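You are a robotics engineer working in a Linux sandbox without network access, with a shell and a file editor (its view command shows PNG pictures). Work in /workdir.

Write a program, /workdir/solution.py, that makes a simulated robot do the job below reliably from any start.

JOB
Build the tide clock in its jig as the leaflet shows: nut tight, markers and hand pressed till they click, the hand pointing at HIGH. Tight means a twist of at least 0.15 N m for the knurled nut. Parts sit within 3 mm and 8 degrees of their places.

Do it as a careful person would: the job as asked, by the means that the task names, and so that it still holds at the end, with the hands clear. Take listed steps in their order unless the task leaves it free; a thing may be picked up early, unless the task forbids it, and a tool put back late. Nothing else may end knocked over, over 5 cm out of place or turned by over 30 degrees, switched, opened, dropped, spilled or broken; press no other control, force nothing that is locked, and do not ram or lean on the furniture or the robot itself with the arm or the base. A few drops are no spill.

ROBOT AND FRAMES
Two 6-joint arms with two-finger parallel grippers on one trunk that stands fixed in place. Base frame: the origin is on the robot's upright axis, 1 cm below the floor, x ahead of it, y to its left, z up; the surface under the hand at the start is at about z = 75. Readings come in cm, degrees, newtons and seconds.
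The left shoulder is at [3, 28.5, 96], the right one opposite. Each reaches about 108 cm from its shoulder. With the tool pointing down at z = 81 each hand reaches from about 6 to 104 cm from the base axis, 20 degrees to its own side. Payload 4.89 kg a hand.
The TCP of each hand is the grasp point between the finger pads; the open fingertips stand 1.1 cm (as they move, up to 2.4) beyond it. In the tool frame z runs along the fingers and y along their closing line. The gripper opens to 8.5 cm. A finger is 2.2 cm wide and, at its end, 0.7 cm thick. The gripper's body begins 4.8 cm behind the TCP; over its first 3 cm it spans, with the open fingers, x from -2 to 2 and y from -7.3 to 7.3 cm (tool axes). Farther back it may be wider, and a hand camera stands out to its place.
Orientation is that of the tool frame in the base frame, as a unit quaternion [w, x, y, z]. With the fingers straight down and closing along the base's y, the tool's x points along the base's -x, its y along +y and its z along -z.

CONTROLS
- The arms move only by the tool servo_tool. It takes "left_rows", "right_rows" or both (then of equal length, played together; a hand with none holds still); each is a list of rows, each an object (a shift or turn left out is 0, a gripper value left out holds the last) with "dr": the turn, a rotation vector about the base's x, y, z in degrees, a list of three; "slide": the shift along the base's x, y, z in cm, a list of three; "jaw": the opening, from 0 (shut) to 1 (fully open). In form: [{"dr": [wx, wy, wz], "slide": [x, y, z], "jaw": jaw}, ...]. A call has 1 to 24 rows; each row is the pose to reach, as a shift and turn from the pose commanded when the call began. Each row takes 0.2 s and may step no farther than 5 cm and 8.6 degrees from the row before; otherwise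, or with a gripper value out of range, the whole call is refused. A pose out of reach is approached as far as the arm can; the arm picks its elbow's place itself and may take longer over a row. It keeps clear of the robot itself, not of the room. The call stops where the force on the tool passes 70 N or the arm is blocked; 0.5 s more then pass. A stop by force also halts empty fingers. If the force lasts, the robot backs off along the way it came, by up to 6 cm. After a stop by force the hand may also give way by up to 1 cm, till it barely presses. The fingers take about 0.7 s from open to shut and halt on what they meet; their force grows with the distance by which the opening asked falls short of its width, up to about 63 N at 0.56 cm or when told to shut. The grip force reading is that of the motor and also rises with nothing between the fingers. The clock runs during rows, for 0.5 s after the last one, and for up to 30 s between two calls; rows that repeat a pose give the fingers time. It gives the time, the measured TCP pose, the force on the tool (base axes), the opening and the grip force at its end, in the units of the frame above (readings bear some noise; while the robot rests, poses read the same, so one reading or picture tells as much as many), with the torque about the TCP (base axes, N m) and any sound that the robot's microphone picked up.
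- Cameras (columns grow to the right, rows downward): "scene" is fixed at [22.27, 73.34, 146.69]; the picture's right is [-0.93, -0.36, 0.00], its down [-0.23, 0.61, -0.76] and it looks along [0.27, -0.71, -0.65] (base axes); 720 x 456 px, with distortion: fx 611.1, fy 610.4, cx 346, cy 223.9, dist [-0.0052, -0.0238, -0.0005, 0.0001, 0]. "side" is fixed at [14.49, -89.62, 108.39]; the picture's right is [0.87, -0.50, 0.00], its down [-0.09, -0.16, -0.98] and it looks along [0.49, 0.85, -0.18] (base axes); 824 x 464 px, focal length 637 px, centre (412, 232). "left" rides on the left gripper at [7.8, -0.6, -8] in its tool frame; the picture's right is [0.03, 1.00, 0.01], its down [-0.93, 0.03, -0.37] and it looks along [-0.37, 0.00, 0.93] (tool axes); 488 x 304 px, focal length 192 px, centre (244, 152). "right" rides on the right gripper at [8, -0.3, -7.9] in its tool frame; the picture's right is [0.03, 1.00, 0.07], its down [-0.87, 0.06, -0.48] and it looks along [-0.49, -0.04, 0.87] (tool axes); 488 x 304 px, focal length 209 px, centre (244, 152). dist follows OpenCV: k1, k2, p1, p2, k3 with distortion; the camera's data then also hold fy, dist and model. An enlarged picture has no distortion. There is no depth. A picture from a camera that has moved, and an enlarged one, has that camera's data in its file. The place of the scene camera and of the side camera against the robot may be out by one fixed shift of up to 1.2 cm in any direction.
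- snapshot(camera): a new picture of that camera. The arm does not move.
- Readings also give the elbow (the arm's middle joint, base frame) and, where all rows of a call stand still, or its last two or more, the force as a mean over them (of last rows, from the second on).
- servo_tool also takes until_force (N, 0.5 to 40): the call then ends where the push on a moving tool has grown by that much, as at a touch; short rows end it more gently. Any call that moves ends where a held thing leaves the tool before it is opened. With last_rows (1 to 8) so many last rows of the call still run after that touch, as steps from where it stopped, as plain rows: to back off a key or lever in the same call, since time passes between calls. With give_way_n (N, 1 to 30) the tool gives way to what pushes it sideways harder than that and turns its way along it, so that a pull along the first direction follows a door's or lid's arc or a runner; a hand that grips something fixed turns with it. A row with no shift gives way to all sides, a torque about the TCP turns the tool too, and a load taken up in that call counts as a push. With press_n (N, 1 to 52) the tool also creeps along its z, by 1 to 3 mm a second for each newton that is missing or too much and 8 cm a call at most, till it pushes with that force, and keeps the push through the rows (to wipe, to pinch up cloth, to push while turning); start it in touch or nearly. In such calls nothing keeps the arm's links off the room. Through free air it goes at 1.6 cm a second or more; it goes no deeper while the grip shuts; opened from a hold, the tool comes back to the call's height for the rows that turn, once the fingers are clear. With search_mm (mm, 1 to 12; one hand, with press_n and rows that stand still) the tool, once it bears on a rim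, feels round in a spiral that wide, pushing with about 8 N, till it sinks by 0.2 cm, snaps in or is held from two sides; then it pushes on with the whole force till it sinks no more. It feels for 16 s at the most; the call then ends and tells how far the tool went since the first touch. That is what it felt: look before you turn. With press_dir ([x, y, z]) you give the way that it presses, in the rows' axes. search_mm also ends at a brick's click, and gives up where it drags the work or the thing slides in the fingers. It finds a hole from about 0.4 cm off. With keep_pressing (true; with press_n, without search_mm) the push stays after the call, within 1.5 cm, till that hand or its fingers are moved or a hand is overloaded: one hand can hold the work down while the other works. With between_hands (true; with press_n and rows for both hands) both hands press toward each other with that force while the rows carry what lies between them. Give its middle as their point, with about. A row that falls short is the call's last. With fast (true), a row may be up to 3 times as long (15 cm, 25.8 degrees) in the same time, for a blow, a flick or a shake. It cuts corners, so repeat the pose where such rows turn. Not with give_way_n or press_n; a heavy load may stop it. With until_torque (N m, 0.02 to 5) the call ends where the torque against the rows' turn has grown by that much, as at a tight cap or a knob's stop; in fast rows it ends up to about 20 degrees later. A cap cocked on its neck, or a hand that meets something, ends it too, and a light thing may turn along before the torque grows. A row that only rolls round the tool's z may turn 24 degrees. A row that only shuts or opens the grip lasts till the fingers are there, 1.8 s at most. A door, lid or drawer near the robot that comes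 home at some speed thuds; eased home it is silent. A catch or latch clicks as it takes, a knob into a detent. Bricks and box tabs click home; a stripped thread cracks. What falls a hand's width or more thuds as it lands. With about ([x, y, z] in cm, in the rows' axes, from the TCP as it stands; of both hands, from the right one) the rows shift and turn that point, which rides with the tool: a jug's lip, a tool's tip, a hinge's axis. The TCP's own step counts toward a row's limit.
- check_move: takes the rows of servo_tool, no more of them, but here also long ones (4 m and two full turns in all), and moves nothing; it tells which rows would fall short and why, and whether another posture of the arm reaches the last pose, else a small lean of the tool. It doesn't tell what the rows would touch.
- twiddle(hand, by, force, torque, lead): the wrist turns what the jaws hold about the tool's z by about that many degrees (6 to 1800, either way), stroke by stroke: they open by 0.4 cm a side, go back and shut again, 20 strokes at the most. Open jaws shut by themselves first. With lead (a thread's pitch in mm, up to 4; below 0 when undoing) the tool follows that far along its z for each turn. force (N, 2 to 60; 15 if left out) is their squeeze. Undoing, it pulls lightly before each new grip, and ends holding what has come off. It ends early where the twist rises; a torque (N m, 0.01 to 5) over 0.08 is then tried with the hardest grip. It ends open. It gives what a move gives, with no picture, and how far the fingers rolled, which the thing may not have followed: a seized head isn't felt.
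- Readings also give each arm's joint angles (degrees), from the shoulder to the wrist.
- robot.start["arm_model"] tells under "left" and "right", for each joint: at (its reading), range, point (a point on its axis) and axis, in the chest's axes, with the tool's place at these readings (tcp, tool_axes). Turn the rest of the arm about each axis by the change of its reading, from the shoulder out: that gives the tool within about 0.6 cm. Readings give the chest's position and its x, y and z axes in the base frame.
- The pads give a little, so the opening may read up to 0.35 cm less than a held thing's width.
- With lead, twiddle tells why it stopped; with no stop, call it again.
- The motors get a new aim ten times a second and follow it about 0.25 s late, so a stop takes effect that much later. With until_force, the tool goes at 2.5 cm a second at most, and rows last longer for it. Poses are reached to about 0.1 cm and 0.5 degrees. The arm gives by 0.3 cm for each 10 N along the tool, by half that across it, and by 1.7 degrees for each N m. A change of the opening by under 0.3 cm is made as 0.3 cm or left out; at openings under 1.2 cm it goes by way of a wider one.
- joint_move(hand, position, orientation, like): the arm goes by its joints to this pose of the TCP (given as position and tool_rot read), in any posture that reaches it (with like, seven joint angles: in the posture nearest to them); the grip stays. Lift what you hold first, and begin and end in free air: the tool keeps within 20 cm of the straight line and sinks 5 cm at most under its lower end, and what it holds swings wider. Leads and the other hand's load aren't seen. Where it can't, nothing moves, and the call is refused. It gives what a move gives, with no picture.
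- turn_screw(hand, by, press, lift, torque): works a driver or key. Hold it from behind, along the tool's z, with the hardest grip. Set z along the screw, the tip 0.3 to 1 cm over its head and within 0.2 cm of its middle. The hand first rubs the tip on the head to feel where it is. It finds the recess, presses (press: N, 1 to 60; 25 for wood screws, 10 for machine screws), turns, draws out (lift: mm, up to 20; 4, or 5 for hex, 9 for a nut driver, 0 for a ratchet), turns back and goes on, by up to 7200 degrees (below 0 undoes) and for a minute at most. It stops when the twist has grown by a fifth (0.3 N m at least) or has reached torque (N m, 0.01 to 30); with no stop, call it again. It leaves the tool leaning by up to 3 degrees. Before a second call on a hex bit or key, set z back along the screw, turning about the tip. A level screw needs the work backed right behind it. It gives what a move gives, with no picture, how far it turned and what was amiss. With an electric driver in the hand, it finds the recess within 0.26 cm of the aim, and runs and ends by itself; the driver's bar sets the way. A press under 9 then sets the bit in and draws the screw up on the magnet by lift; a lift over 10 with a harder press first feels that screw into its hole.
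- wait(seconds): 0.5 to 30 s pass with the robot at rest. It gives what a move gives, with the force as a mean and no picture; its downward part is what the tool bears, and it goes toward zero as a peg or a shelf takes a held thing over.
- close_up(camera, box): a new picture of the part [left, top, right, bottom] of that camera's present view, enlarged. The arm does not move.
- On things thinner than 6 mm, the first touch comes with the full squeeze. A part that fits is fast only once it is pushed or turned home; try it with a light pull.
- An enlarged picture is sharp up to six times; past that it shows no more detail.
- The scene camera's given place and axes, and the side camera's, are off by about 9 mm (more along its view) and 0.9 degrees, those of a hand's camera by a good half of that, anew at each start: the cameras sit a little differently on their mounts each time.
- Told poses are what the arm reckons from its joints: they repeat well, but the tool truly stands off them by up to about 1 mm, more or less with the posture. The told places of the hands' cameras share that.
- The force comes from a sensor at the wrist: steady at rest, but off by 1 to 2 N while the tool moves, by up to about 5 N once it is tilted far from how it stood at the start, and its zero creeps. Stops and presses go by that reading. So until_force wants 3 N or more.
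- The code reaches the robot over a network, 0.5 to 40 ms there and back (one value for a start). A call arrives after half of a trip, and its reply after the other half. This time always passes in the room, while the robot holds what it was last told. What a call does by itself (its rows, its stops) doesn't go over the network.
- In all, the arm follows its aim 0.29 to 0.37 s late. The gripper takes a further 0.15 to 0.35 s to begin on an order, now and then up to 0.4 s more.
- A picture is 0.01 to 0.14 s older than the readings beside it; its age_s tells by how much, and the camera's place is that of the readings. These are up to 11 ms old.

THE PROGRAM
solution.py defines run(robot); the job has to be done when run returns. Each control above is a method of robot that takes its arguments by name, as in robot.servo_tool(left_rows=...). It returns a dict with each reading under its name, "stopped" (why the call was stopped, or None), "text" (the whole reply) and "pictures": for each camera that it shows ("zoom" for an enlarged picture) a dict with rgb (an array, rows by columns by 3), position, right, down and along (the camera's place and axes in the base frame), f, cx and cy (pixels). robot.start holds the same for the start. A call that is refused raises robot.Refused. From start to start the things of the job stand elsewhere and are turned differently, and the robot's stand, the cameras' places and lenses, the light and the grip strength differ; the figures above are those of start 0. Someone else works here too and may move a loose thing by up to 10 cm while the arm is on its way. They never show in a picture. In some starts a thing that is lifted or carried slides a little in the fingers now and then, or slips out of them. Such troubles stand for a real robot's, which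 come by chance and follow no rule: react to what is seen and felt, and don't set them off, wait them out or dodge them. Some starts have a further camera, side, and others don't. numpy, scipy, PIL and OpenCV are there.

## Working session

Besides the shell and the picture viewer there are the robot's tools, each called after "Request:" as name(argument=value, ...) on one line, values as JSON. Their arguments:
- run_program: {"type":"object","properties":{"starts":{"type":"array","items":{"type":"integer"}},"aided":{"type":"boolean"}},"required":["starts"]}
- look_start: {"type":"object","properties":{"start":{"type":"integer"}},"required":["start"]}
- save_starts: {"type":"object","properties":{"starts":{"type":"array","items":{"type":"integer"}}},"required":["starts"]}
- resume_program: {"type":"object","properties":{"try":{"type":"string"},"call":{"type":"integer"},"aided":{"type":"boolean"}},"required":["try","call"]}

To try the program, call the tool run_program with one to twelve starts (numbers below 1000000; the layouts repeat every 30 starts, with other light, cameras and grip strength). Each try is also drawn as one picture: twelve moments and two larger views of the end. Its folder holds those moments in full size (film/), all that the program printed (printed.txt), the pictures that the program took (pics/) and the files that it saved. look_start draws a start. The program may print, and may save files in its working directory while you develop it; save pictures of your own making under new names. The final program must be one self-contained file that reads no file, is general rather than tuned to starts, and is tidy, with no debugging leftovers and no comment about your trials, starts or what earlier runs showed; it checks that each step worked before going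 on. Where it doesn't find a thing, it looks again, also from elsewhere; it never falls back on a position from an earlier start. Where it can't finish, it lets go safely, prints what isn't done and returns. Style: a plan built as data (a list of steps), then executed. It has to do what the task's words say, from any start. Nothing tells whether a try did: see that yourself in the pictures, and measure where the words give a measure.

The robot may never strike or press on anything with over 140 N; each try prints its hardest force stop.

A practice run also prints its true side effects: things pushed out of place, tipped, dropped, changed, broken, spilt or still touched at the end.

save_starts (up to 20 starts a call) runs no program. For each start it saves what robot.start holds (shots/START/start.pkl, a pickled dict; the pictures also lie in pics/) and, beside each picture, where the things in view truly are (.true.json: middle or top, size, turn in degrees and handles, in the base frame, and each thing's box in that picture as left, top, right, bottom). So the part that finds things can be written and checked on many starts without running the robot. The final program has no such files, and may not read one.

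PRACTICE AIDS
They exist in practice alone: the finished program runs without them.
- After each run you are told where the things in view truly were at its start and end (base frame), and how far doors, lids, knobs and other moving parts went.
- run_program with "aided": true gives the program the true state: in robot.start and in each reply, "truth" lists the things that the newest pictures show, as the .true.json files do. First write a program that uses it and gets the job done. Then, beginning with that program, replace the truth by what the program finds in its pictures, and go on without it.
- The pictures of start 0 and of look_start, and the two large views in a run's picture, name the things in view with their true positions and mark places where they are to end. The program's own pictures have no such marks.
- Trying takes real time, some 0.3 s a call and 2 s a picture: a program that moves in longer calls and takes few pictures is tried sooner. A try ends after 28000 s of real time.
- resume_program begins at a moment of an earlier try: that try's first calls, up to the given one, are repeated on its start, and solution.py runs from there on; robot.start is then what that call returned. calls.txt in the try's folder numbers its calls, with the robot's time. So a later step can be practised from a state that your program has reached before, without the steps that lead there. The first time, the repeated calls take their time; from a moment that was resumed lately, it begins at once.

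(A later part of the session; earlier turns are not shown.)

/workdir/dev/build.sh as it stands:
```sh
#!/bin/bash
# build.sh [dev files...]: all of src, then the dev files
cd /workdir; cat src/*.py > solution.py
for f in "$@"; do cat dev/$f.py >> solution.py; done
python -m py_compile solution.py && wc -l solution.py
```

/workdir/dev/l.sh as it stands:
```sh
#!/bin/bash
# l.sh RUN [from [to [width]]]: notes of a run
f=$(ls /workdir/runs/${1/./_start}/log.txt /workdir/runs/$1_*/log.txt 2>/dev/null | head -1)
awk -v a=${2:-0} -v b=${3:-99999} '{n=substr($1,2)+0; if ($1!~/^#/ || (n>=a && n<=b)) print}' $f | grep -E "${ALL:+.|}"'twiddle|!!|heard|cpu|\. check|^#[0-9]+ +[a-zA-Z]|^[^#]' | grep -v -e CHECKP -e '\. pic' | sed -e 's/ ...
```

View /workdir/v/ends.png

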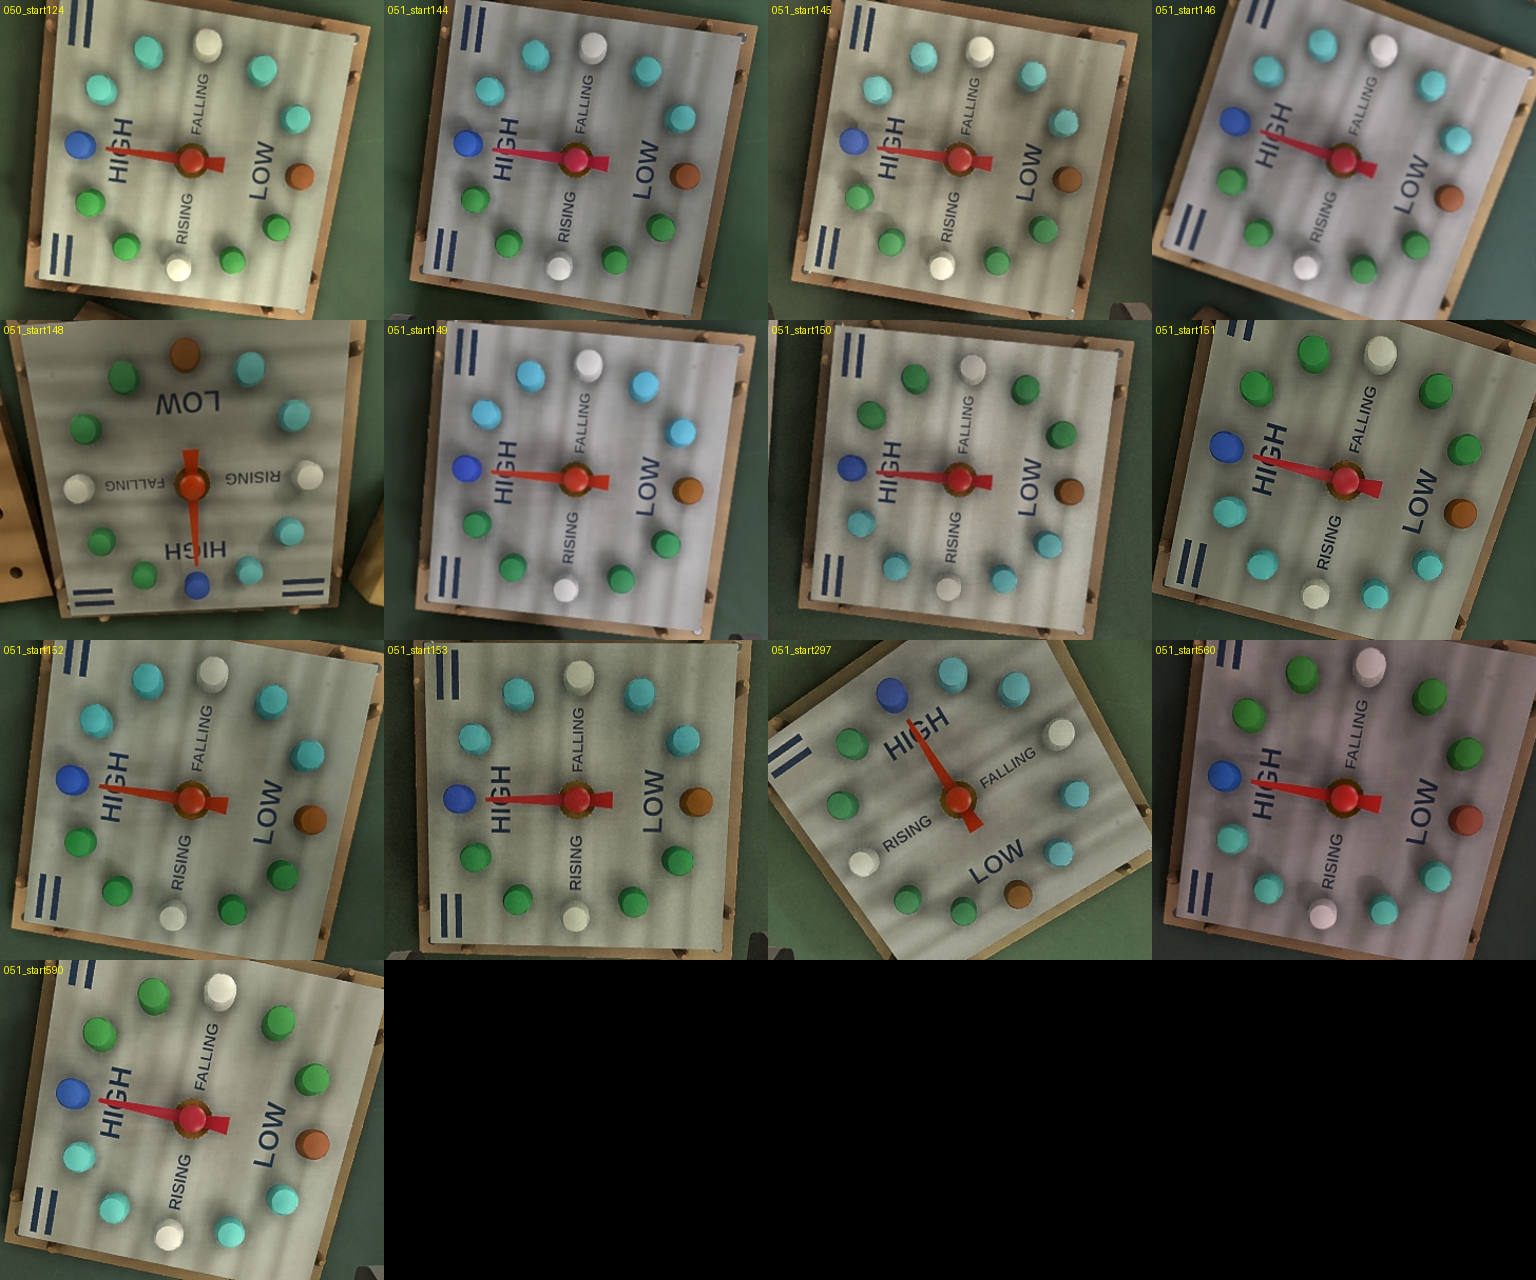

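```bash
cd /workdir && cat dev/full.py; cat src/45_bench*; dev/build.sh trace full >/dev/null; echo "_STOP=1" >> solution.py; ls runs/051_start144/pics | grep png | head -24 | tr '\n' ' '
```

```text
_BLOB=None
def run(robot):
    robot=_Proxy(robot);k0=0
    try:
        if _BLOB:
            import base64;d=restore(robot,base64.b64decode(_BLOB));b,steps,k0=d['bench'],d['steps'],d.get('k',0)
        else:
            b=Bench(robot);steps=persist(b,Step('stock',take_stock));note(steps)
        for k,step in enumerate(assembly(steps)):
            if k<k0: continue
            if k>=globals().get('_STOP',99): break
            checkpoint(b,str(k),steps=steps,k=k);note('STEP',step[0])
            persist(b,step)
        else: print('DONE');note('DONE')
    except Exception: note(_tb.format_exc()); print(_tb.format_exc()[-100:])
    stand_down(b)
# ---------------------------------------------------------------- the bench and moving about on it

# How far a way may swerve inward and upward, in cm.
DETOURS = ((0, None), (0, 0), (0, 1.8), (0, 3.5), (0, 7), (8, 7), (0, 14), (16, 12), (8, 22), (24, 18))


class Obstacles:
    """Convex bodies as prisms in their own frames; turned bodies count as cylinders."""

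    def __init__(self, bodies):
        self.p = np.array([pose.world((body.min(0) + body.max(0)) / 2) for pose, body in bodies])
        self.R = np.array([pose.R for pose, _ in bodies])
        self.halves = np.array([pose.s * np.ptp(body, axis=0) / 2 for pose, body in bodies])[:, None]
        self.rounding = self.halves[..., 0] * np.array([[len(body) > 16] for _, body in bodies])

    def distance(self, points):
        q = np.abs((points - self.p[:, None]) @ self.R) - self.halves
        x, y, z = q[..., 0] + self.rounding, q[..., 1] + self.rounding, q[..., 2]
        side = np.hypot(np.maximum(x, 0), np.maximum(y, 0)) + np.minimum(np.maximum(x, y), 0) - self.rounding
        return (np.hypot(np.maximum(side, 0), np.maximum(z, 0)) + np.minimum(np.maximum(side, z), 0)).min(0)

    def gaps(self, arm, pose, opening):
        """How far each piece of the arm stays off; the bulkier ones are given a wider berth."""
        points, radii = arm.spheres(pose, opening)
        return self.distance(points) - radii - 0.25 * np.maximum(radii - 0.35, 0)

    def room(self, arm, pose, opening):
        return self.gaps(arm, pose, opening).min()

    def crowding(self, arm, pose, opening):
        """How tight a pose is that is come to from above; infinite where it cannot be had."""
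        if not (arm.reaches(pose) and arm.reaches(pose.shifted(4 * Z))):
            return np.inf
        gaps = self.gaps(arm, pose.shifted(0.25 * Z), opening)
        return np.exp(-2 * gaps).sum() if gaps.min() > 0.1 else np.inf

    def top(self, point):
        """The height of the highest surface below a point."""
        heights = point[2] - np.arange(0, 12, 0.01)
        inside = self.distance(np.c_[np.tile(point[:2], (len(heights), 1)), heights]) <= 0
        return heights[inside.argmax()]


class Bench:
    """The robot and all that it has found out about its workplace."""

    def __init__(self, robot):
        self.rig = Rig(robot)
        self.left, self.right = self.rig.arms
        self.table, self.scale = TOLD_TABLE, 1.0
        self.dial = self.pedestal = self.jig = self.rack = self.leaflet = self.scrap_tray = None
        self.parts, self.spots = [], []
        self.arm, self.last_seen, self.bad_grasps = self.left, None, []

    @property
    def ground(self):
        """The jig's frame at the level of the bench top."""
        return Pose(np.r_[self.jig.p[:2], self.table], self.jig.R)

    def spans(self, point):
        """Whether a point lies over this workplace's share of the bench top."""
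        x, y, _ = self.ground.local(point)
        return -27 < x < 34 and -56 < y < 37

    def seat(self, place):
        """The pose of a part at a place on the dial, or with no place in the jig's pocket."""
        return self.jig if place is None else Pose(self.dial.world(place), self.dial.R, self.scale)

    def floors(self):
        """The level things on which a part may lie, as far as they are known."""
        things = [(Pose(Z * self.table), TOP), (self.pedestal, PEDESTAL), (self.dial, DIAL_BODY),
                  (self.jig, JIG_BOARD), (self.rack, RACK_BLOCK), (self.rack, TRAY)]
        return [(pose, body) for pose, body in things if pose]

    def furniture(self):
        room = self.jig and Pose(self.jig.p, self.jig.R)
        easel = room and room.carrying(Pose(NEIGHBOURS_EASEL, turn(-LEAFLET_LEAN * Y)))
        things = [(self.jig, JIG_FITTINGS), (room, KEEP_OUT), (self.rack, PEG), (self.leaflet, [EASEL]),
                  (easel, [EASEL]), (Pose(np.zeros(3)), [TRUNK])]
        return (self.floors() + [(pose, body) for pose, bodies in things if pose for body in bodies]
                + [self.scrap_tray] * bool(self.scrap_tray))

    def obstacles(self, without=None):
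        """All that stands fast: the furniture, the parts that are known and those seated in the rack."""
        bodies = [(part.pose, body) for part in self.parts for body in BODIES[part.kind]
                  if part is not without and part.grip is None]
        bodies += [(spot.seat.pose, BODIES[spot.seat.kind][0]) for spot in self.spots if spot.seat]
        return Obstacles(bodies + [(pose, body) for pose, body in self.furniture() if body is not without])

    def loose_spots(self):
        return [spot for spot in self.spots if spot.strength > 0.3 and not spot.seat and not spot.vain_looks]

    def litter(self):
        """The loose things, which would give way to a touch."""
        return Obstacles([(Pose(np.zeros(3)), TRUNK)] + [(Pose(spot.p), LUMP) for spot in self.loose_spots()])

    def route(self, arm, goal, opening):
        """The corners of the ways to a goal that are clear and within reach, the roomy and low ones first."""
        fields, start = (self.obstacles(), self.litter()), arm.aim
        load = arm.held.grip.world(np.vstack(BODIES[arm.held.kind])) if arm.held else np.zeros((1, 3))

        def room(pose):
            return min(min(field.room(arm, pose, opening), field.distance(pose.world(load)).min()) for field in fields)

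        ends = [(end, room(end)) for end in (start, goal)]

        def berth(pose):
            """The room at a pose, which counts as ample where it grows on the way from a tight end."""
            spare = room(pose) if arm.reaches(pose) else -np.inf
            needed = min(given - 0.2 * abs(given) - 0.05 + 0.15 * norm(pose.p - end.p)
                         + 0.02 * norm(turn_between(pose.R, end.R)) for end, given in ends)
            return np.inf if spare > needed else spare

        inward, narrow = unit((arm.shoulder + [35, -15 * arm.sign, 0] - (start.p + goal.p) / 2) * [1, 1, 0]), []
        for pull, rise in DETOURS:
            corners = [start, goal]
            if rise is not None:
                top = max(start.p[2], goal.p[2]) + rise
                corners[1:1] = [Pose(np.r_[pose.p[:2], top] + pull * inward, pose.R) for pose in corners]
            way = [pose for a, b in zip(corners, corners[1:]) for pose in arm.path(a, b, 1.5)]
            berths = list(itertools.takewhile(lambda spare: spare > 0.4, map(berth, way)))
            if len(berths) == len(way) and min(berths) > 1.5:
                yield tuple(corners[1:])
            elif len(berths) == len(way):
                narrow.append((min(berths), tuple(corners[1:])))
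        yield from (corners for _, corners in sorted(narrow, key=lambda entry: -entry[0]))

    def hover(self, arm, poses, height, opening=None):
        """Brings the tool to this height over the first of the poses that it can get to, and returns that pose."""
        for pose in itertools.islice(poses, 12):
            goal = pose.shifted(height * Z)
            for corners in itertools.islice(self.route(arm, goal, max(arm.opening, opening or 0.0)), 4):
                if self.rig.can_follow({arm: arm.through(corners + (pose,))}):
                    if not arm.go(*corners, opening=opening) or norm(arm.pose.p - goal.p) > 0.6:
                        arm.aim = arm.pose
                        raise Setback("the %s arm was stopped on its way" % arm.side)
                    arm.aim = arm.aim.towards(arm.pose, 0.3)
                    return pose
        raise NoWay("no clear way for the %s arm" % arm.side)

    def travel(self, arm, goal, opening=None):
        self.hover(arm, [goal], 0.0, opening)

    def park(self, arm):
        rest = Pose([40.0, 70.0 * arm.sign, 114.0], tool(30 * arm.sign))
        if norm(arm.pose.p - rest.p) > 2.0:
            self.travel(arm, rest)

    def look(self, arm, point, distance, size, side=Z, yaw=None, shun=None):
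        """A close-up of a point from about this distance, as nearly from the given side as may be.

        The hand turns as little as it can, or else to about `yaw`; `shun` is a side to keep away from.
        """
        obstacles, stations = self.obstacles(), []
        sight = turn(-17 * Y) @ Z
        for spin, pitch, farther in itertools.product(range(-180, 180, 20), range(-43, 48, 10), (0, 8)):
            R = tool(spin, pitch)
            pose = Pose(point - R @ (arm.camera.p + (distance + farther) * sight), R)
            if arm.reaches(pose):
                cost = angle_between(-R @ sight, side) + abs(pitch) / 5 + 2 * farther
                cost += abs(arm.roll(pose) - arm.roll(arm.aim)) / 20 if yaw is None else abs(wrap(spin - yaw)) / 2
                cost += 0 if shun is None else 4 * max(0.0, 28 - angle_between(-R @ sight, shun))
                stations.append((cost, pose))
        clear = (pose for _, pose in sorted(stations, key=lambda s: s[0])
                 if obstacles.room(arm, pose, FULL_OPENING) > 1.0)
        self.hover(arm, clear, 0.0, FULL_OPENING)
        return arm.picture(point, size)

    def touch(self, arm, point, part=None):
        """Sets the shut fingers on what lies at about this point; returns the height of its top."""
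        obstacles = self.obstacles(part)
        clear = (pose for pose in fingertip_poses(arm, point) if obstacles.room(arm, pose.shifted(0.6 * Z), 0.0) > 0.5)
        pose = self.hover(arm, clear, 2.2, 0.0)
        if arm.go(pose.shifted(-0.8 * Z), stride=0.2, until_force=4):
            raise Setback("nothing was felt where something should be")
        return arm.pose.world(pad_rim(0.0))[:, 2].min()


def fingertip_poses(arm, point):
    """Poses within reach that set the shut fingers on a point, the most upright and nearest first."""
    poses = [(abs(pitch), pinch(point, tool(yaw, pitch), 0.0, 0.0))
             for pitch in (0, -10, 10, -20, 20, -30, 30) for yaw in range(-180, 180, 15)]
    poses.sort(key=lambda entry: entry[0] + abs(arm.roll(entry[1]) - arm.roll(arm.aim)) / 40)
    return (pose for _, pose in poses if arm.reaches(pose.shifted(-2 * Z)) and arm.reaches(pose.shifted(4 * Z)))


000_left.png 000_right.png 000_scene.png 000_side.png 001_left.png 002_right.png 010_zoom.png 011_zoom.png 014_zoom.png 018_zoom.png 022_zoom.png 025_zoom.png 029_zoom.png 037_zoom.png 041_zoom.png 045_zoom.png 048_zoom.png 051_zoom.png 055_zoom.png 058_zoom.png 062_zoom.png 065_zoom.png 070_zoom.png 078_zoom.png 
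```

Request:
run_program(starts=[148,152,153,108])

```text
start 148: the program ran to its end; ended at 142 s after 128 calls; force stops 0; side effects: none; picture: runs/052_start148/film.png
truly, at the start (base frame, cm): clock movement middle [36.0, 35.9, 75.6], turned -100.0 degrees; tide dial middle [51.2, 28.7, 77.9], turned 90.0 degrees; dial washer middle [38.2, -3.8, 74.6], turned 171.0 degrees; sea glass marker middle [49.0, -11.2, 74.9], turned -163.0 degrees; sea glass marker middle [44.3, -11.6, 74.9], turned 138.0 degrees; sea glass marker middle [58.5, -25.7, 74.0], turned -3.0 degrees; sea glass marker middle [42.3, -27.5, 74.0], turned 49.0 degrees; sea glass marker middle [63.0, -13.1, 74.0], turned -35.0 degrees; sea glass marker middle [48.2, -2.4, 74.9], turned -87.0 degrees; sea glass marker middle [44.0, -7.2, 74.9], turned 21.0 degrees; sea glass marker middle [48.6, -6.8, 74.9], turned 129.0 degrees; sea glass marker middle [58.1, -0.5, 74.0], turned 38.0 degrees; sea glass marker middle [58.3, -9.5, 74.0], turned 68.0 degrees; sea glass marker middle [58.0, 4.6, 74.2], turned -3.0 degrees; sea glass marker middle [70.6, -18.5, 73.9], turned 17.0 degrees; knurled nut middle [32.1, 2.4, 73.6], turned 92.0 degrees
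truly, at the end (base frame, cm): clock movement middle [47.6, 11.5, 76.8], turned -91.0 degrees; tide dial middle [51.2, 28.7, 77.9], turned 90.0 degrees; dial washer middle [38.2, -3.8, 74.6], turned 171.0 degrees; sea glass marker middle [49.0, -11.2, 74.9], turned -163.0 degrees; sea glass marker middle [44.3, -11.6, 74.9], turned 138.0 degrees; sea glass marker middle [58.5, -25.7, 74.0], turned -3.0 degrees; sea glass marker middle [42.3, -27.5, 74.0], turned 49.0 degrees; sea glass marker middle [63.0, -13.1, 74.0], turned -35.0 degrees; sea glass marker middle [48.2, -2.4, 74.9], turned -87.0 degrees; sea glass marker middle [44.0, -7.2, 74.9], turned 21.0 degrees; sea glass marker middle [48.6, -6.8, 74.9], turned 129.0 degrees; sea glass marker middle [58.1, -0.5, 74.0], turned 38.0 degrees; sea glass marker middle [58.3, -9.5, 74.0], turned 68.0 degrees; sea glass marker middle [58.0, 4.6, 74.2], turned -3.0 degrees; sea glass marker middle [70.6, -18.5, 73.9], turned 17.0 degrees; knurled nut middle [32.1, 2.4, 73.6], turned 92.0 degrees
stock: no clear way for the left arm
stock: no clear way for the left arm

start 152: the program ran to its end; ended at 122 s after 101 calls; force stops 0; side effects: none; picture: runs/052_start152/film.png
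truly, at the start (base frame, cm): clock movement middle [28.0, 33.6, 76.1], turned 88.0 degrees; tide dial middle [48.5, 38.8, 78.5], turned -50.0 degrees; dial washer middle [43.1, -3.9, 75.1], turned 165.0 degrees; sea glass marker middle [57.9, -13.9, 75.4], turned -25.0 degrees; sea glass marker middle [44.0, -0.3, 74.4], turned 1.0 degrees; sea glass marker middle [69.0, -14.4, 74.4], turned -94.0 degrees; sea glass marker middle [53.0, -13.5, 75.4], turned -102.0 degrees; sea glass marker middle [47.8, -17.8, 75.4], turned -155.0 degrees; sea glass marker middle [63.0, 4.4, 74.4], turned 38.0 degrees; sea glass marker middle [48.5, -8.5, 75.4], turned -18.0 degrees; sea glass marker middle [48.1, -13.2, 75.4], turned -90.0 degrees; sea glass marker middle [53.7, -4.2, 75.4], turned 128.0 degrees; sea glass marker middle [64.2, -5.9, 74.4], turned -6.0 degrees; sea glass marker middle [53.3, -8.9, 75.4], turned 49.0 degrees; sea glass marker middle [63.1, -23.6, 74.4], turned 12.0 degrees; knurled nut middle [32.2, -0.6, 74.0], turned 74.0 degrees
truly, at the end (base frame, cm): clock movement middle [49.8, 13.2, 77.4], turned -85.0 degrees; tide dial middle [48.5, 38.8, 78.5], turned -50.0 degrees; dial washer middle [43.1, -3.9, 75.1], turned 165.0 degrees; sea glass marker middle [57.9, -13.9, 75.4], turned -25.0 degrees; sea glass marker middle [44.0, -0.3, 74.4], turned 1.0 degrees; sea glass marker middle [69.0, -14.4, 74.4], turned -94.0 degrees; sea glass marker middle [53.0, -13.5, 75.4], turned -102.0 degrees; sea glass marker middle [47.8, -17.8, 75.4], turned -155.0 degrees; sea glass marker middle [63.0, 4.4, 74.4], turned 38.0 degrees; sea glass marker middle [48.5, -8.5, 75.4], turned -18.0 degrees; sea glass marker middle [48.1, -13.2, 75.4],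 turned -90.0 degrees; sea glass marker middle [53.7, -4.2, 75.4], turned 128.0 degrees; sea glass marker middle [64.2, -5.9, 74.4], turned -6.0 degrees; sea glass marker middle [53.3, -8.9, 75.4], turned 49.0 degrees; sea glass marker middle [63.1, -23.6, 74.4], turned 12.0 degrees; knurled nut middle [32.2, -0.6, 74.0], turned 74.0 degrees
set the movement into the jig: a part was lost or stopped while it was carried

start 153: the program ran to its end; ended at 97 s after 82 calls; force stops 0; side effects: none; picture: runs/052_start153/film.png
truly, at the start (base frame, cm): clock movement middle [44.6, 18.4, 75.7], turned -132.0 degrees; tide dial middle [57.8, 30.4, 78.0], turned -91.0 degrees; dial washer middle [56.3, -13.9, 74.7], turned -165.0 degrees; sea glass marker middle [72.0, -16.7, 75.0], turned -28.0 degrees; sea glass marker middle [62.4, -17.5, 75.0], turned -153.0 degrees; sea glass marker middle [77.8, -27.5, 74.0], turned -11.0 degrees; sea glass marker middle [51.4, -22.6, 74.0], turned -91.0 degrees; sea glass marker middle [67.2, -17.1, 75.0], turned 144.0 degrees; sea glass marker middle [76.7, -9.8, 74.0], turned -144.0 degrees; sea glass marker middle [67.6, -21.7, 75.0], turned 63.0 degrees; sea glass marker middle [81.4, -23.2, 74.0], turned -74.0 degrees; sea glass marker middle [66.8, -12.5, 75.0], turned 110.0 degrees; sea glass marker middle [62.8, -22.1, 75.0], turned 100.0 degrees; sea glass marker middle [62.0, -13.0, 75.0], turned 37.0 degrees; sea glass marker middle [71.0, -32.9, 74.0], turned 9.0 degrees; knurled nut middle [44.2, -15.1, 73.6], turned 157.0 degrees
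truly, at the end (base frame, cm): clock movement middle [64.4, 3.5, 77.0], turned -84.0 degrees; tide dial middle [57.9, 30.4, 78.0], turned -91.0 degrees; dial washer middle [56.3, -13.9, 74.7], turned -165.0 degrees; sea glass marker middle [72.0, -16.7, 75.0], turned -28.0 degrees; sea glass marker middle [62.4, -17.5, 75.0], turned -153.0 degrees; sea glass marker middle [77.8, -27.5, 74.0], turned -11.0 degrees; sea glass marker middle [51.4, -22.6, 74.0], turned -91.0 degrees; sea glass marker middle [67.2, -17.1, 75.0], turned 144.0 degrees; sea glass marker middle [76.7, -9.8, 74.0], turned -144.0 degrees; sea glass marker middle [67.6, -21.7, 75.0], turned 63.0 degrees; sea glass marker middle [81.4, -23.2, 74.0], turned -74.0 degrees; sea glass marker middle [66.8, -12.5, 75.0], turned 110.0 degrees; sea glass marker middle [62.8, -22.1, 75.0], turned 100.0 degrees; sea glass marker middle [62.0, -13.0, 75.0], turned 37.0 degrees; sea glass marker middle [71.0, -32.9, 74.0], turned 9.0 degrees; knurled nut middle [44.2, -15.1, 73.6], turned 157.0 degrees

start 108: the program ran to its end; ended at 123 s after 101 calls; force stops 0; side effects: none; picture: runs/052_start108/film.png
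truly, at the start (base frame, cm): clock movement middle [44.5, 27.7, 76.1], turned 176.0 degrees; tide dial middle [61.8, 37.4, 78.5], turned 172.0 degrees; dial washer middle [57.3, -1.9, 75.2], turned -22.0 degrees; sea glass marker middle [66.7, -6.9, 75.4], turned 150.0 degrees; sea glass marker middle [61.7, -10.7, 75.4], turned 32.0 degrees; sea glass marker middle [66.5, -22.2, 74.5], turned 31.0 degrees; sea glass marker middle [57.2, -23.9, 74.5], turned 132.0 degrees; sea glass marker middle [79.4, -11.5, 74.5], turned 2.0 degrees; sea glass marker middle [62.2, -6.4, 75.4], turned -179.0 degrees; sea glass marker middle [67.2, -2.6, 75.4], turned 29.0 degrees; sea glass marker middle [66.2, -11.2, 75.4], turned 23.0 degrees; sea glass marker middle [68.5, 2.3, 74.5], turned 43.0 degrees; sea glass marker middle [71.2, -7.4, 75.4], turned -11.0 degrees; sea glass marker middle [45.9, 13.2, 74.5], turned 104.0 degrees; sea glass marker middle [73.3, -23.1, 74.5], turned 32.0 degrees; knurled nut middle [49.4, 3.9, 74.1], turned 87.0 degrees
truly, at the end (base frame, cm): clock movement middle [62.8, 13.8, 77.3], turned -87.0 degrees; tide dial middle [61.8, 37.4, 78.5], turned 172.0 degrees; dial washer middle [57.3, -1.9, 75.2], turned -22.0 degrees; sea glass marker middle [66.7, -6.9, 75.4], turned 150.0 degrees; sea glass marker middle [61.7, -10.7, 75.4], turned 32.0 degrees; sea glass marker middle [66.5, -22.2, 74.5], turned 31.0 degrees; sea glass marker middle [57.2, -23.9, 74.5], turned 132.0 degrees; sea glass marker middle [79.4, -11.5, 74.5], turned 2.0 degrees; sea glass marker middle [62.2, -6.4, 75.4], turned -179.0 degrees; sea glass marker middle [67.2, -2.6, 75.4], turned 29.0 degrees; sea glass marker middle [66.2, -11.2, 75.4], turned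 23.0 degrees; sea glass marker middle [68.5, 2.3, 74.5], turned 43.0 degrees; sea glass marker middle [71.2, -7.4, 75.4], turned -11.0 degrees; sea glass marker middle [45.9, 13.2, 74.5], turned 104.0 degrees; sea glass marker middle [73.3, -23.1, 74.5], turned 32.0 degrees; knurled nut middle [49.4, 3.9, 74.1], turned 87.0 degrees
set the movement into the jig: a part was lost or stopped while it was carried
```

```bash
cd /workdir && cp dev/solution_049.py solution.py; for s in 148 152 153 108; do echo "== $s"; dev/l.sh 052.$s 0 999 260; done
```

```text
== 148
#10 dial <[51.33 28.27 79.7 ] yaw179.9 tilt0.0> 1.007 1
#13 jig? <[46.54 10.97 75.47] yaw-1.1 tilt0.0> 0.848
#25 SETBACK stock NoWay('no clear way for the left arm') take_stock calibrate feel_dial touch hover
#33 dial <[51.13 28.57 79.7 ] yaw179.9 tilt0.0> 0.967 1
#36 jig? <[46.34 11.34 75.49] yaw-0.8 tilt0.0> 0.844
#48 SETBACK stock NoWay('no clear way for the left arm') take_stock calibrate feel_dial touch hover
#56 dial <[51.19 28.6 79.7 ] yaw179.9 tilt0.0> 1.011 1
#59 jig? <[46.38 11.36 75.41] yaw-0.9 tilt0.0> 0.840
#75 calibrated left 5 [ 0.27 0.19 0.01 0.31 0.16 -0.27] <[51.29 28.64 78.46] yaw-179.9 tilt0.2> 0.032 1.005 [-0.03 -0.12]
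#81 jig <[46.53 11.47 74.31] yaw-0.8 tilt0.0> 0.847
#87 leaflet <[15.87 1.81 -1.36] axis179 tilt59.8> 0.938
#93 leaflet reads 1.000 ['blue', 'green', 'green', 'white', 'green', 'green', 'brown', 'aqua', 'aqua', 'white', 'aqua', 'aqua'] [{'blue', 'brown', 'white'}, {'green', 'white'}, {'white', 'aqua'}] [-0.32 0.77 -0.79 -0.42 -0.8 -0.43 -0.03 -0.02 -0.8 -0.43 -0.79 
#93 STEP set the movement into the jig
#102 movement <[34.98 36.04 73.09] yaw-9.5 tilt0.0> 0.915
#105 take movement <[34.98 36.04 73.09] yaw-9.5 tilt0.0> left <[34.98 36.04 75.83] yaw170.5 tilt180.0> 18.754 6.699 True 0.000
#106 stands movement [ 0.01 -0.03 0. ] 0.856
#108 gripped 5.630 5.599
#111 bring movement <[46.55 11.47 77.07] yaw179.2 tilt179.9>
#112 regauge movement [-0.05 -0. -0.03] 0.988 0.945
#117 felt [0. 0. 0.] [0. 0. 0.] 0.005 -0.250 [0.6 0.7 4.6]
#126 movement sits <[-0.05 -0.06 -0.06] yaw0.1 tilt0.6> 0.814
== 152
#10 dial <[48.03 38.28 79.7 ] yaw40.0 tilt0.0> 0.939 1
#13 jig? <[48.05 12.75 75.53] yaw5.4 tilt0.0> 0.954
#29 calibrated left 5 [0.29 0.42 0.02 0.11 0.04 0.34] <[48.47 38.82 79.09] yaw39.8 tilt0.1> 0.019 0.926 [-0.05 -0.1 ]
#35 jig <[48.54 13.06 74.8 ] yaw5.0 tilt0.0> 0.973
#41 leaflet <[16.31 0.03 -1.46] axis-180 tilt59.7> 1.000
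#47 leaflet reads 1.000 ['blue', 'aqua', 'aqua', 'white', 'aqua', 'aqua', 'brown', 'green', 'green', 'white', 'green', 'green'] [{'blue', 'white', 'brown'}, {'white', 'aqua'}, {'white', 'green'}] [-0.33 0.77 -0.66 0.1 -0.66 0.1 -0.03 -0.04 -0.67 0.1 -0.67 0.1 
#47 STEP set the movement into the jig
#56 movement <[29.28 33.54 73.49] yaw178.1 tilt0.0> 0.854
#59 take movement <[29.28 33.54 73.49] yaw178.1 tilt0.0> left <[29.57 33.53 76.44] axis178 tilt165.0> 32.447 7.035 True 0.000
#60 stands movement [-0. -0.03 0. ] 0.882
#62 gripped 5.960 5.935
#63 SETBACK set the movement into the jig Setback('a part was lost or stopped while it was carried') fit_movement bring fetch take carry
#74 movement <[28.6 33.59 73.48] yaw178.7 tilt0.0> 0.934
#77 take movement <[28.6 33.59 73.48] yaw178.7 tilt0.0> left <[28.89 33.59 76.44] axis179 tilt165.0> 56.838 7.043 True 24.414
#78 stands movement [ 0.01 -0.01 0. ] 0.868
#80 gripped 5.960 5.941
#84 bring movement <[48.24 13.03 77.75] axis5 tilt164.9>
#85 regauge movement [0.01 0.03 0. ] 0.993 0.920
#90 felt [0. 0. 0.] [0. 0. 0.] -0.053 -0.250 [ 0.7 -0.2 5. ]
#99 movement sits <[ 0.01 0.01 -0.14] yaw-0.2 tilt0.4> 0.880
== 153
#10 dial <[58.01 30.69 79.7 ] yaw-1.5 tilt0.0> 0.926 1
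#13 jig? <[63.09 3.88 75.52] yaw4.8 tilt0.0> 0.952
#29 calibrated left 5 [-0.24 -0.22 -0.73 0.04 -0.03 -0.42] <[57.84 30.42 78.64] yaw-1.0 tilt0.1> 0.021 0.944 [-0.01 -0.14]
#35 jig <[63.1 3.4 74.38] yaw5.1 tilt0.0> 0.970
#41 leaflet <[14.9 -2.07 -1.25] axis-180 tilt59.7> 1.000
#47 leaflet reads 1.000 ['blue', 'aqua', 'aqua', 'white', 'aqua', 'aqua', 'brown', 'green', 'green', 'white', 'green', 'green'] [{'brown', 'blue', 'white'}, {'aqua', 'white'}, {'green', 'white'}] [-0.39 0.72 -0.67 0.05 -0.67 0.06 -0.03 -0.02 -0.68 0.06 -0.67 0
#47 STEP set the movement into the jig
#56 level, leaning (<[43.68 19.22 73.11] yaw-42.6 tilt0.0>, np.float64(0.7917737789203085)) (<[43.68 19.22 73.1 ] yaw-42.6 tilt0.4>, np.float64(0.8163265306122449))
#56 movement <[43.68 19.22 73.11] yaw-42.6 tilt0.0> 0.792
#59 take movement <[43.68 19.22 73.11] yaw-42.6 tilt0.0> left <[43.68 19.22 75.9 ] yaw-132.6 tilt180.0> 19.963 6.936 True 0.000
#60 stands movement [0. 0.02 0. ] 0.795
#62 gripped 5.850 5.836
#65 bring movement <[63.1 3.4 77.23] yaw-84.9 tilt179.9>
#66 regauge movement [-0.03 0.01 -0.02] 0.986 0.949
#71 felt [0. 0. 0.] [0. 0. 0.] -0.003 -0.250 [-1. 1. 3.5]
#80 movement sits <[ 0.04 -0.05 -0.06] yaw0.3 tilt0.3> 0.713
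== 108
#10 dial <[60.9 37.28 79.7 ] yaw-98.2 tilt0.0> 0.944 1
#13 jig? <[60.82 13.58 75.78] yaw3.0 tilt0.0> 0.957
#29 calibrated left 5 [-0.08 0.23 0.98 -0.39 0.33 0.03] <[61.75 37.49 79.02] yaw-98.0 tilt0.1> 0.030 0.987 [-0.02 -0.02]
#35 jig <[61.69 13.8 74.77] yaw3.1 tilt0.0> 0.962
#41 leaflet <[14.82 -0.13 -1.22] axis178 tilt59.7> 1.000
#47 leaflet reads 1.000 ['blue', 'green', 'green', 'white', 'green', 'green', 'brown', 'aqua', 'aqua', 'white', 'aqua', 'aqua'] [{'brown', 'white', 'blue'}, {'white', 'green'}, {'aqua', 'white'}] [-0.46 0.67 -0.77 -0.59 -0.75 -0.58 -0.02 -0.04 -0.78 -0.59 -0.7
#47 STEP set the movement into the jig
#56 movement <[44.55 28.94 73.65] yaw-94.3 tilt0.0> 0.921
#59 take movement <[44.55 28.94 73.65] yaw-94.3 tilt0.0> left <[44.55 28.94 76.38] yaw175.7 tilt180.0> 19.437 6.614 True 0.000
#60 stands movement [0.03 0.02 0. ] 0.831
#62 gripped 5.510 5.514
#63 SETBACK set the movement into the jig Setback('a part was lost or stopped while it was carried') fit_movement bring fetch take carry
#74 movement <[44.64 29.12 73.61] yaw-94.1 tilt0.0> 0.895
#77 take movement <[44.64 29.12 73.61] yaw-94.1 tilt0.0> left <[44.64 29.12 76.34] yaw85.9 tilt180.0> 20.380 6.617 True 0.073
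#78 stands movement [ 0.02 -0.03 0. ] 0.845
#80 gripped 5.510 5.517
#83 bring movement <[61.7 13.8 77.54] yaw-176.9 tilt179.8>
#84 regauge movement [-0.05 0. -0.03] 0.982 0.898
#90 felt [0. 0. 0.] [-0.04 -0.02 0. ] 0.031 -0.250 [ 1.6 -0.7 5.7]
#99 movement sits <[-0.07 -0.01 -0.04] yaw0.0 tilt0.4> 0.893
```

```bash
cd /workdir && ALL=1 dev/l.sh 052.148 13 26 260;  ALL=1 dev/l.sh 052.148 68 75 260; ALL=1 dev/l.sh 052.152 61 66 300; cat src/40_arm*; sed -n 55,75p runs/051_start153/calls.txt
```

```text
#13 jig? <[46.54 10.97 75.47] yaw-1.1 tilt0.0> 0.848
#15 . t12.9 L[ 56.44 28.84 102.05] F[-0.7 0.1 -0.1] T[-0.03 -0.09 -0.01] w8.5 g0.1 
#18 . t15.7 L[49.89 27.43 91.81] F[ 1.4 -1.1 -0.1] T[0.17 0.19 0.06] w8.5 g0.0 
#21 . t20.3 L[51.58 30.09 91.65] F[ 0. -0.6 -0.9] T[ 0.06 -0.01 -0.01] w8.5 g0.0 
#24 . t23.4 L[55.36 28.97 84.6 ] F[-0.1 0.3 -0.2] T[-0.04 0. 0. ] w8.5 g0.1 
#25 SETBACK stock NoWay('no clear way for the left arm') take_stock calibrate feel_dial touch hover
#26 . t24.4 L[55.36 28.97 84.6 ] F[ 0. 0.3 -0.3] T[-0.04 0.02 0. ] w8.5 g0.0 
#70 . t70.2 L[55.36 28.99 84.63] F[-0.2 0.2 -0.3] T[-0.04 -0.02 0.01] w8.5 g0.0 
#73 . t72.4 L[48.03 29.6 83.09] F[ 0.4 -0.6 -0.1] T[0.1 0.06 0. ] w0.0 g40.5 
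#74 . t75.7 {'until_force': 4} L[48.01 29.57 80.85] F[ 0.2 -0.2 0.1] T[ 0.03 -0.01 0. ] w0.0 g40.7 {'stopped': 'stopped in row 14 (left hand): FORCE'}
#75 . t76.8 L[48.05 29.57 84.84] F[ 0.4 0. -0.6] T[-0.01 0.05 -0.02] w0.0 g41.0 
#75 calibrated left 5 [ 0.27 0.19 0.01 0.31 0.16 -0.27] <[51.29 28.64 78.46] yaw-179.9 tilt0.2> 0.032 1.005 [-0.03 -0.12]
#61 . t64.2 {'until_force': 4} L[29.56 33.57 76.45] F[ 0.3 -0.7 1.3] T[0.1 0. 0. ] w7.1 g0.0 
#62 . t65.6 L[29.57 33.57 76.47] F[ 0.3 -0.2 0.8] T[0.02 0.01 0. ] w5.96 g34.6 
#62 gripped 5.960 5.935
#63 . t67.6 L[29.53 33.57 79.65] F[ 0.4 -0.5 0.3] T[ 0.06 0.06 -0.02] w5.44 g0.1 {'stopped': 'stopped in row 8 (left hand): the held thing left the tool'}
#63 SETBACK set the movement into the jig Setback('a part was lost or stopped while it was carried') fit_movement bring fetch take carry
#64 . t68.4 L[29.52 33.57 79.65] F[ 0.4 -0.4 0.5] T[ 0.04 0.06 -0.02] w6.03 g0.0 
#65 . t70.3 L[29.5 33.57 83.6 ] F[ 0.7 -0.6 0.6] T[ 0.06 0.1 -0.01] w6.03 g0.2 
# ---------------------------------------------------------------- arms

UPPER_ARM, FOREARM, WRIST_SIDE, WRIST_LINK, HAND_LENGTH = 42.5, 39.2, 13.4, 10.0, 24.2
FULL_OPENING = 8.5


def fingertip(opening):
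    """How far the fingertips stand beyond the TCP at this opening."""
    return np.sqrt(5.7 ** 2 - (opening / 2 - 0.55) ** 2) - 3.27


def pad_rim(opening):
    """The rim of a finger pad, with its rounded corners, midway between the fingers."""
    arc, tip = np.radians(np.linspace(0, 90, 16)), fingertip(opening)
    half = np.vstack([np.c_[np.linspace(0, 0.75, 16), np.full(16, tip)],
                      np.c_[0.75 + 0.35 * np.sin(arc), tip - 0.35 + 0.35 * np.cos(arc)],
                      np.c_[np.full(50, 1.1), np.linspace(tip - 0.35, tip - 3.0, 50)]])
    return np.insert(np.vstack([half, half * [-1, 1]]), 1, 0.0, axis=1)


def pinch(point, R, dip, width):
    """The pose at which the pads reach `dip` below a point and are centred on it at its level."""
    rim, ahead = pad_rim(width) @ R.T, np.cross(R[:, 1], Z)
    level = rim[:, 2].min() + dip
    chord = rim[rim[:, 2] <= level + 1e-3] @ ahead
    return Pose(point - level * Z - ahead * (chord.min() + chord.max()) / 2, R)


class Arm:
    def __init__(self, rig, side):
        self.rig, self.side = rig, side
        self.sign = 1.0 if side == "left" else -1.0
        self.shoulder = np.array([6.0, 42.0 * self.sign, 96.0])
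        self.mount, self.white, self.calibrated = np.zeros(6), np.zeros(2), False
        self.aim = self.pose
        self.held = self.dial = None
        view = View(rig.robot.snapshot(camera=side)["pictures"][side])
        self.bracket, self.focal, self.frame = self.pose.holding(view.told), view.f, view.size

    @property
    def pose(self):
        w, x, y, z = self.rig.state[self.side + "_tool_rot"]
        return Pose(self.rig.state[self.side + "_position"], Rotation.from_quat([x, y, z, w]).as_matrix())

    @property
    def force(self):
        return np.array(self.rig.state[self.side + "_force"], float)

    @property
    def opening(self):
        return float(self.rig.state[self.side + "_width"])

    @property
    def camera(self):
        """The hand camera in the tool's frame."""
        return self.bracket.carrying(Pose(self.mount[:3], turn(self.mount[3:])))

    def wrist(self, p, axis):
        """The wrist's middle, the normal of the arm's plane and the way the wrist link points."""
        middle = p - HAND_LENGTH * axis
        out = middle - self.shoulder
        lean = np.arcsin(min(1.0, WRIST_SIDE / max(norm(out[:2]), 1e-6)))
        pan = np.arctan2(out[1], out[0]) + self.sign * lean
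        normal = np.array([-np.sin(pan), np.cos(pan), 0.0])
        return middle, normal, unit(np.cross(axis, normal))

    def roll(self, pose):
        link = self.wrist(pose.p, pose.axis)[2]
        return np.degrees(np.arctan2(link @ pose.R[:, 1], -link @ pose.R[:, 0]))

    def rolled(self, p, axis, roll):
        link = self.wrist(p, axis)[2]
        return Pose(p, np.array([-link, np.cross(link, axis), axis]).T @ turn(Z * roll))

    def reaches(self, pose):
        middle, normal, link = self.wrist(pose.p, pose.axis)
        out = middle - WRIST_LINK * link - self.shoulder
        ahead = out @ np.cross(normal, Z)
        return (ahead > 4.0 and 14.0 < np.hypot(ahead, out[2]) < UPPER_ARM + FOREARM - 1.0
                and norm((middle - self.shoulder)[:2]) > WRIST_SIDE + 4.0
                and abs(self.roll(pose)) < 170.0 and abs(normal @ pose.axis) < 0.94)

    def spheres(self, pose, opening):
        """Middles and radii of balls that fill the hand, its camera and the wrist."""
        balls = hand_balls(round(opening, 1))
        middle, normal, link = self.wrist(pose.p, pose.axis)
        knuckle = middle - WRIST_LINK * link
        forearm = knuckle + self.sign * WRIST_SIDE * normal
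        camera = pose.carrying(self.bracket).world(box((-1.2, 1.2), (-0.3, 0.3), (-1.5, -3.5)))
        wrist = [middle + pose.axis, middle - 2 * pose.axis, knuckle, knuckle - 2 * link, forearm]
        return (np.vstack([pose.world(balls[:, :3]), camera, wrist]),
                np.r_[balls[:, 3], np.full(len(camera), 2.3), np.full(len(wrist), 6.0)])

    def path(self, start, goal, stride=4.0, sweep=8.0):
        """Rows from one pose to another that keep the last joint within its range."""
        tilt = turn_between(np.eye(3), swing(start.axis, goal.axis))
        first, last = self.roll(start), self.roll(goal)
        count = max(1, int(np.ceil(norm(goal.p - start.p) / stride)))
        while True:
            poses = [self.rolled(start.p + t * (goal.p - start.p), turn(t * tilt) @ start.axis,
                                 first + t * (last - first)) for t in np.arange(1, count + 1) / count]
            widest = max(norm(turn_between(a.R, b.R)) for a, b in zip([start] + poses, poses))
            if widest <= sweep or count > 150:
                return poses
            count = int(np.ceil(count * min(widest / sweep, 12.0)))

    def through(self, goals, stride=4.0, sweep=8.0):
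        return [pose for a, b in zip((self.aim,) + goals, goals) for pose in self.path(a, b, stride, sweep)]

    def go(self, *goals, stride=4.0, sweep=8.0, opening=None, **options):
        poses = self.through(goals, stride, sweep)
        return self.rig.play({self: poses + poses[-1:]}, opening, **options)

    def shift(self, d, **options):
        return self.go(self.aim.shifted(d), **options)

    def set_jaws(self, opening):
        return self.rig.play({self: [self.aim]}, opening)

    def picture(self, around=None, size=0.0):
        """The whole view, or a close-up that is `size` cm high at the given point."""
        robot = self.rig.robot
        if around is None:
            picture = robot.snapshot(camera=self.side)["pictures"][self.side]
        else:
            c = self.pose.carrying(self.camera).local(around)
            depth, whole = max(c[2], 3.0), self.frame
            half = whole / 2 * np.clip(self.focal * size / depth / whole[1], 1 / 6, 1)
            middle = np.clip(whole / 2 + self.focal * c[:2] / depth, half, whole - half)
            corners = [float(v) for v in np.r_[middle - half, middle + half]]
            picture = robot.close_up(camera=self.side, box=corners)["pictures"]["zoom"]
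        view = View(picture, self.mount, self.white)
        hand = view.told.holder(self.bracket)
        for part in finger_boxes(self.opening):
            view.hide(hand.world(box(*part)), int(0.03 * view.f / 12) + 1)
        return view


def finger_boxes(opening):
    """The pads, their backs and the links of both fingers, as x, y and z ranges in the tool's frame."""
    tip, half = fingertip(opening), opening / 2
    parts = [((-1.1, 1.1), (half, half + 0.7), (tip - 3.8, tip)),
             ((-0.8, 0.8), (half + 0.7, half + 1.35), (tip - 3.8, tip - 0.55)),
             ((-1.5, 1.5), (half + 0.05, half + 3.3), (tip - 5.6, tip - 3.8)),
             ((-2.0, 2.0), (0.0, min(half + 6.3, 7.4)), (-9.0, tip - 5.6))]
    return [(xs, (side * ys[0], side * ys[1]), zs) for xs, ys, zs in parts for side in (1, -1)]


@functools.lru_cache(maxsize=None)
def hand_balls(opening):
    """Rows of x, y, z and radius that fill the gripper, in the tool's frame."""
    balls = [[0.0, 0.0, z, 4.4] for z in np.arange(-9.0, -22.0, -3.0)]
    for ranges in finger_boxes(opening):
        radius = np.ptp(ranges, axis=1).min() / 2
        steps = [np.linspace(min(r) + radius, max(r) - radius, int(np.ptp(r) / radius - 0.5)) for r in ranges]
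        balls += [[*point, radius] for point in itertools.product(*steps)]
    return np.array(balls)


class Rig:
    """The robot with its newest readings."""

    def __init__(self, robot):
        self.robot, self.state, self.clicks = robot, robot.start, 0
        self.left, self.right = Arm(self, "left"), Arm(self, "right")
        self.arms = (self.left, self.right)
        self.mishaps = (Setback, robot.Refused, ValueError, IndexError, cv2.error)

    def call(self, control, **arguments):
        self.state = getattr(self.robot, control)(**arguments)
        self.clicks += any(sound in str(self.state.get("heard")) for sound in ("snap", "click"))
        return self.state

    def can_follow(self, paths):
        """Whether the arms can run through their poses, keeping clear of the robot itself."""
        orders = {arm.side + "_rows": rows(arm.aim, thinned(poses, 24)) for arm, poses in paths.items()}
        return "every row is in reach" in self.robot.check_move(**orders)["text"]

    def play(self, paths, opening=None, **options):
        """Runs the arms through their poses; returns whether they got to the end without a stop."""
        count = max(len(poses) for poses in paths.values())
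        for begin in range(0, count, 22):
            orders = {}
            for arm, poses in paths.items():
                part = [poses[min(k, len(poses) - 1)] for k in range(begin, min(begin + 22, count))]
                orders[arm.side + "_rows"] = rows(arm.aim, part, opening)
                arm.aim = part[-1]
            reply = self.call("servo_tool", **orders, **options)
            if reply["stopped"] or "out of reach" in reply["text"]:
                for arm in paths:
                    arm.aim = arm.pose
                return False
        return True


def thinned(poses, count):
    return [poses[(k * len(poses) - 1) // count] for k in range(1, count + 1)]


def rows(start, poses, opening=None):
    """Poses as shifts and turns from a start; the turns run on past half a circle."""
    found, last = [], np.zeros(3)
    for pose in poses:
        angle = turn_between(start.R, pose.R)
        last = min(angle, angle - 360 * unit(angle), key=lambda way: norm(way - last))
        found.append({"slide": (pose.p - start.p).tolist(), "dr": last.tolist()})
        if opening is not None:
            found[-1]["jaw"] = float(np.clip(opening / FULL_OPENING, 0, 1))
    return found


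55 58.5 s servo_tool
56 58.6 s close_up
57 62.5 s check_move
58 62.5 s check_move
59 63.8 s servo_tool
60 63.9 s close_up
61 65.1 s servo_tool
62 67.0 s servo_tool
63 67.1 s check_move
64 69.4 s servo_tool
65 69.4 s close_up
66 70.0 s check_move
67 73.1 s servo_tool
68 73.1 s close_up
69 73.2 s check_move
70 77.1 s servo_tool
71 77.1 s close_up
72 81.5 s check_move
73 83.6 s servo_tool
74 83.6 s close_up
75 88.5 s servo_tool
```

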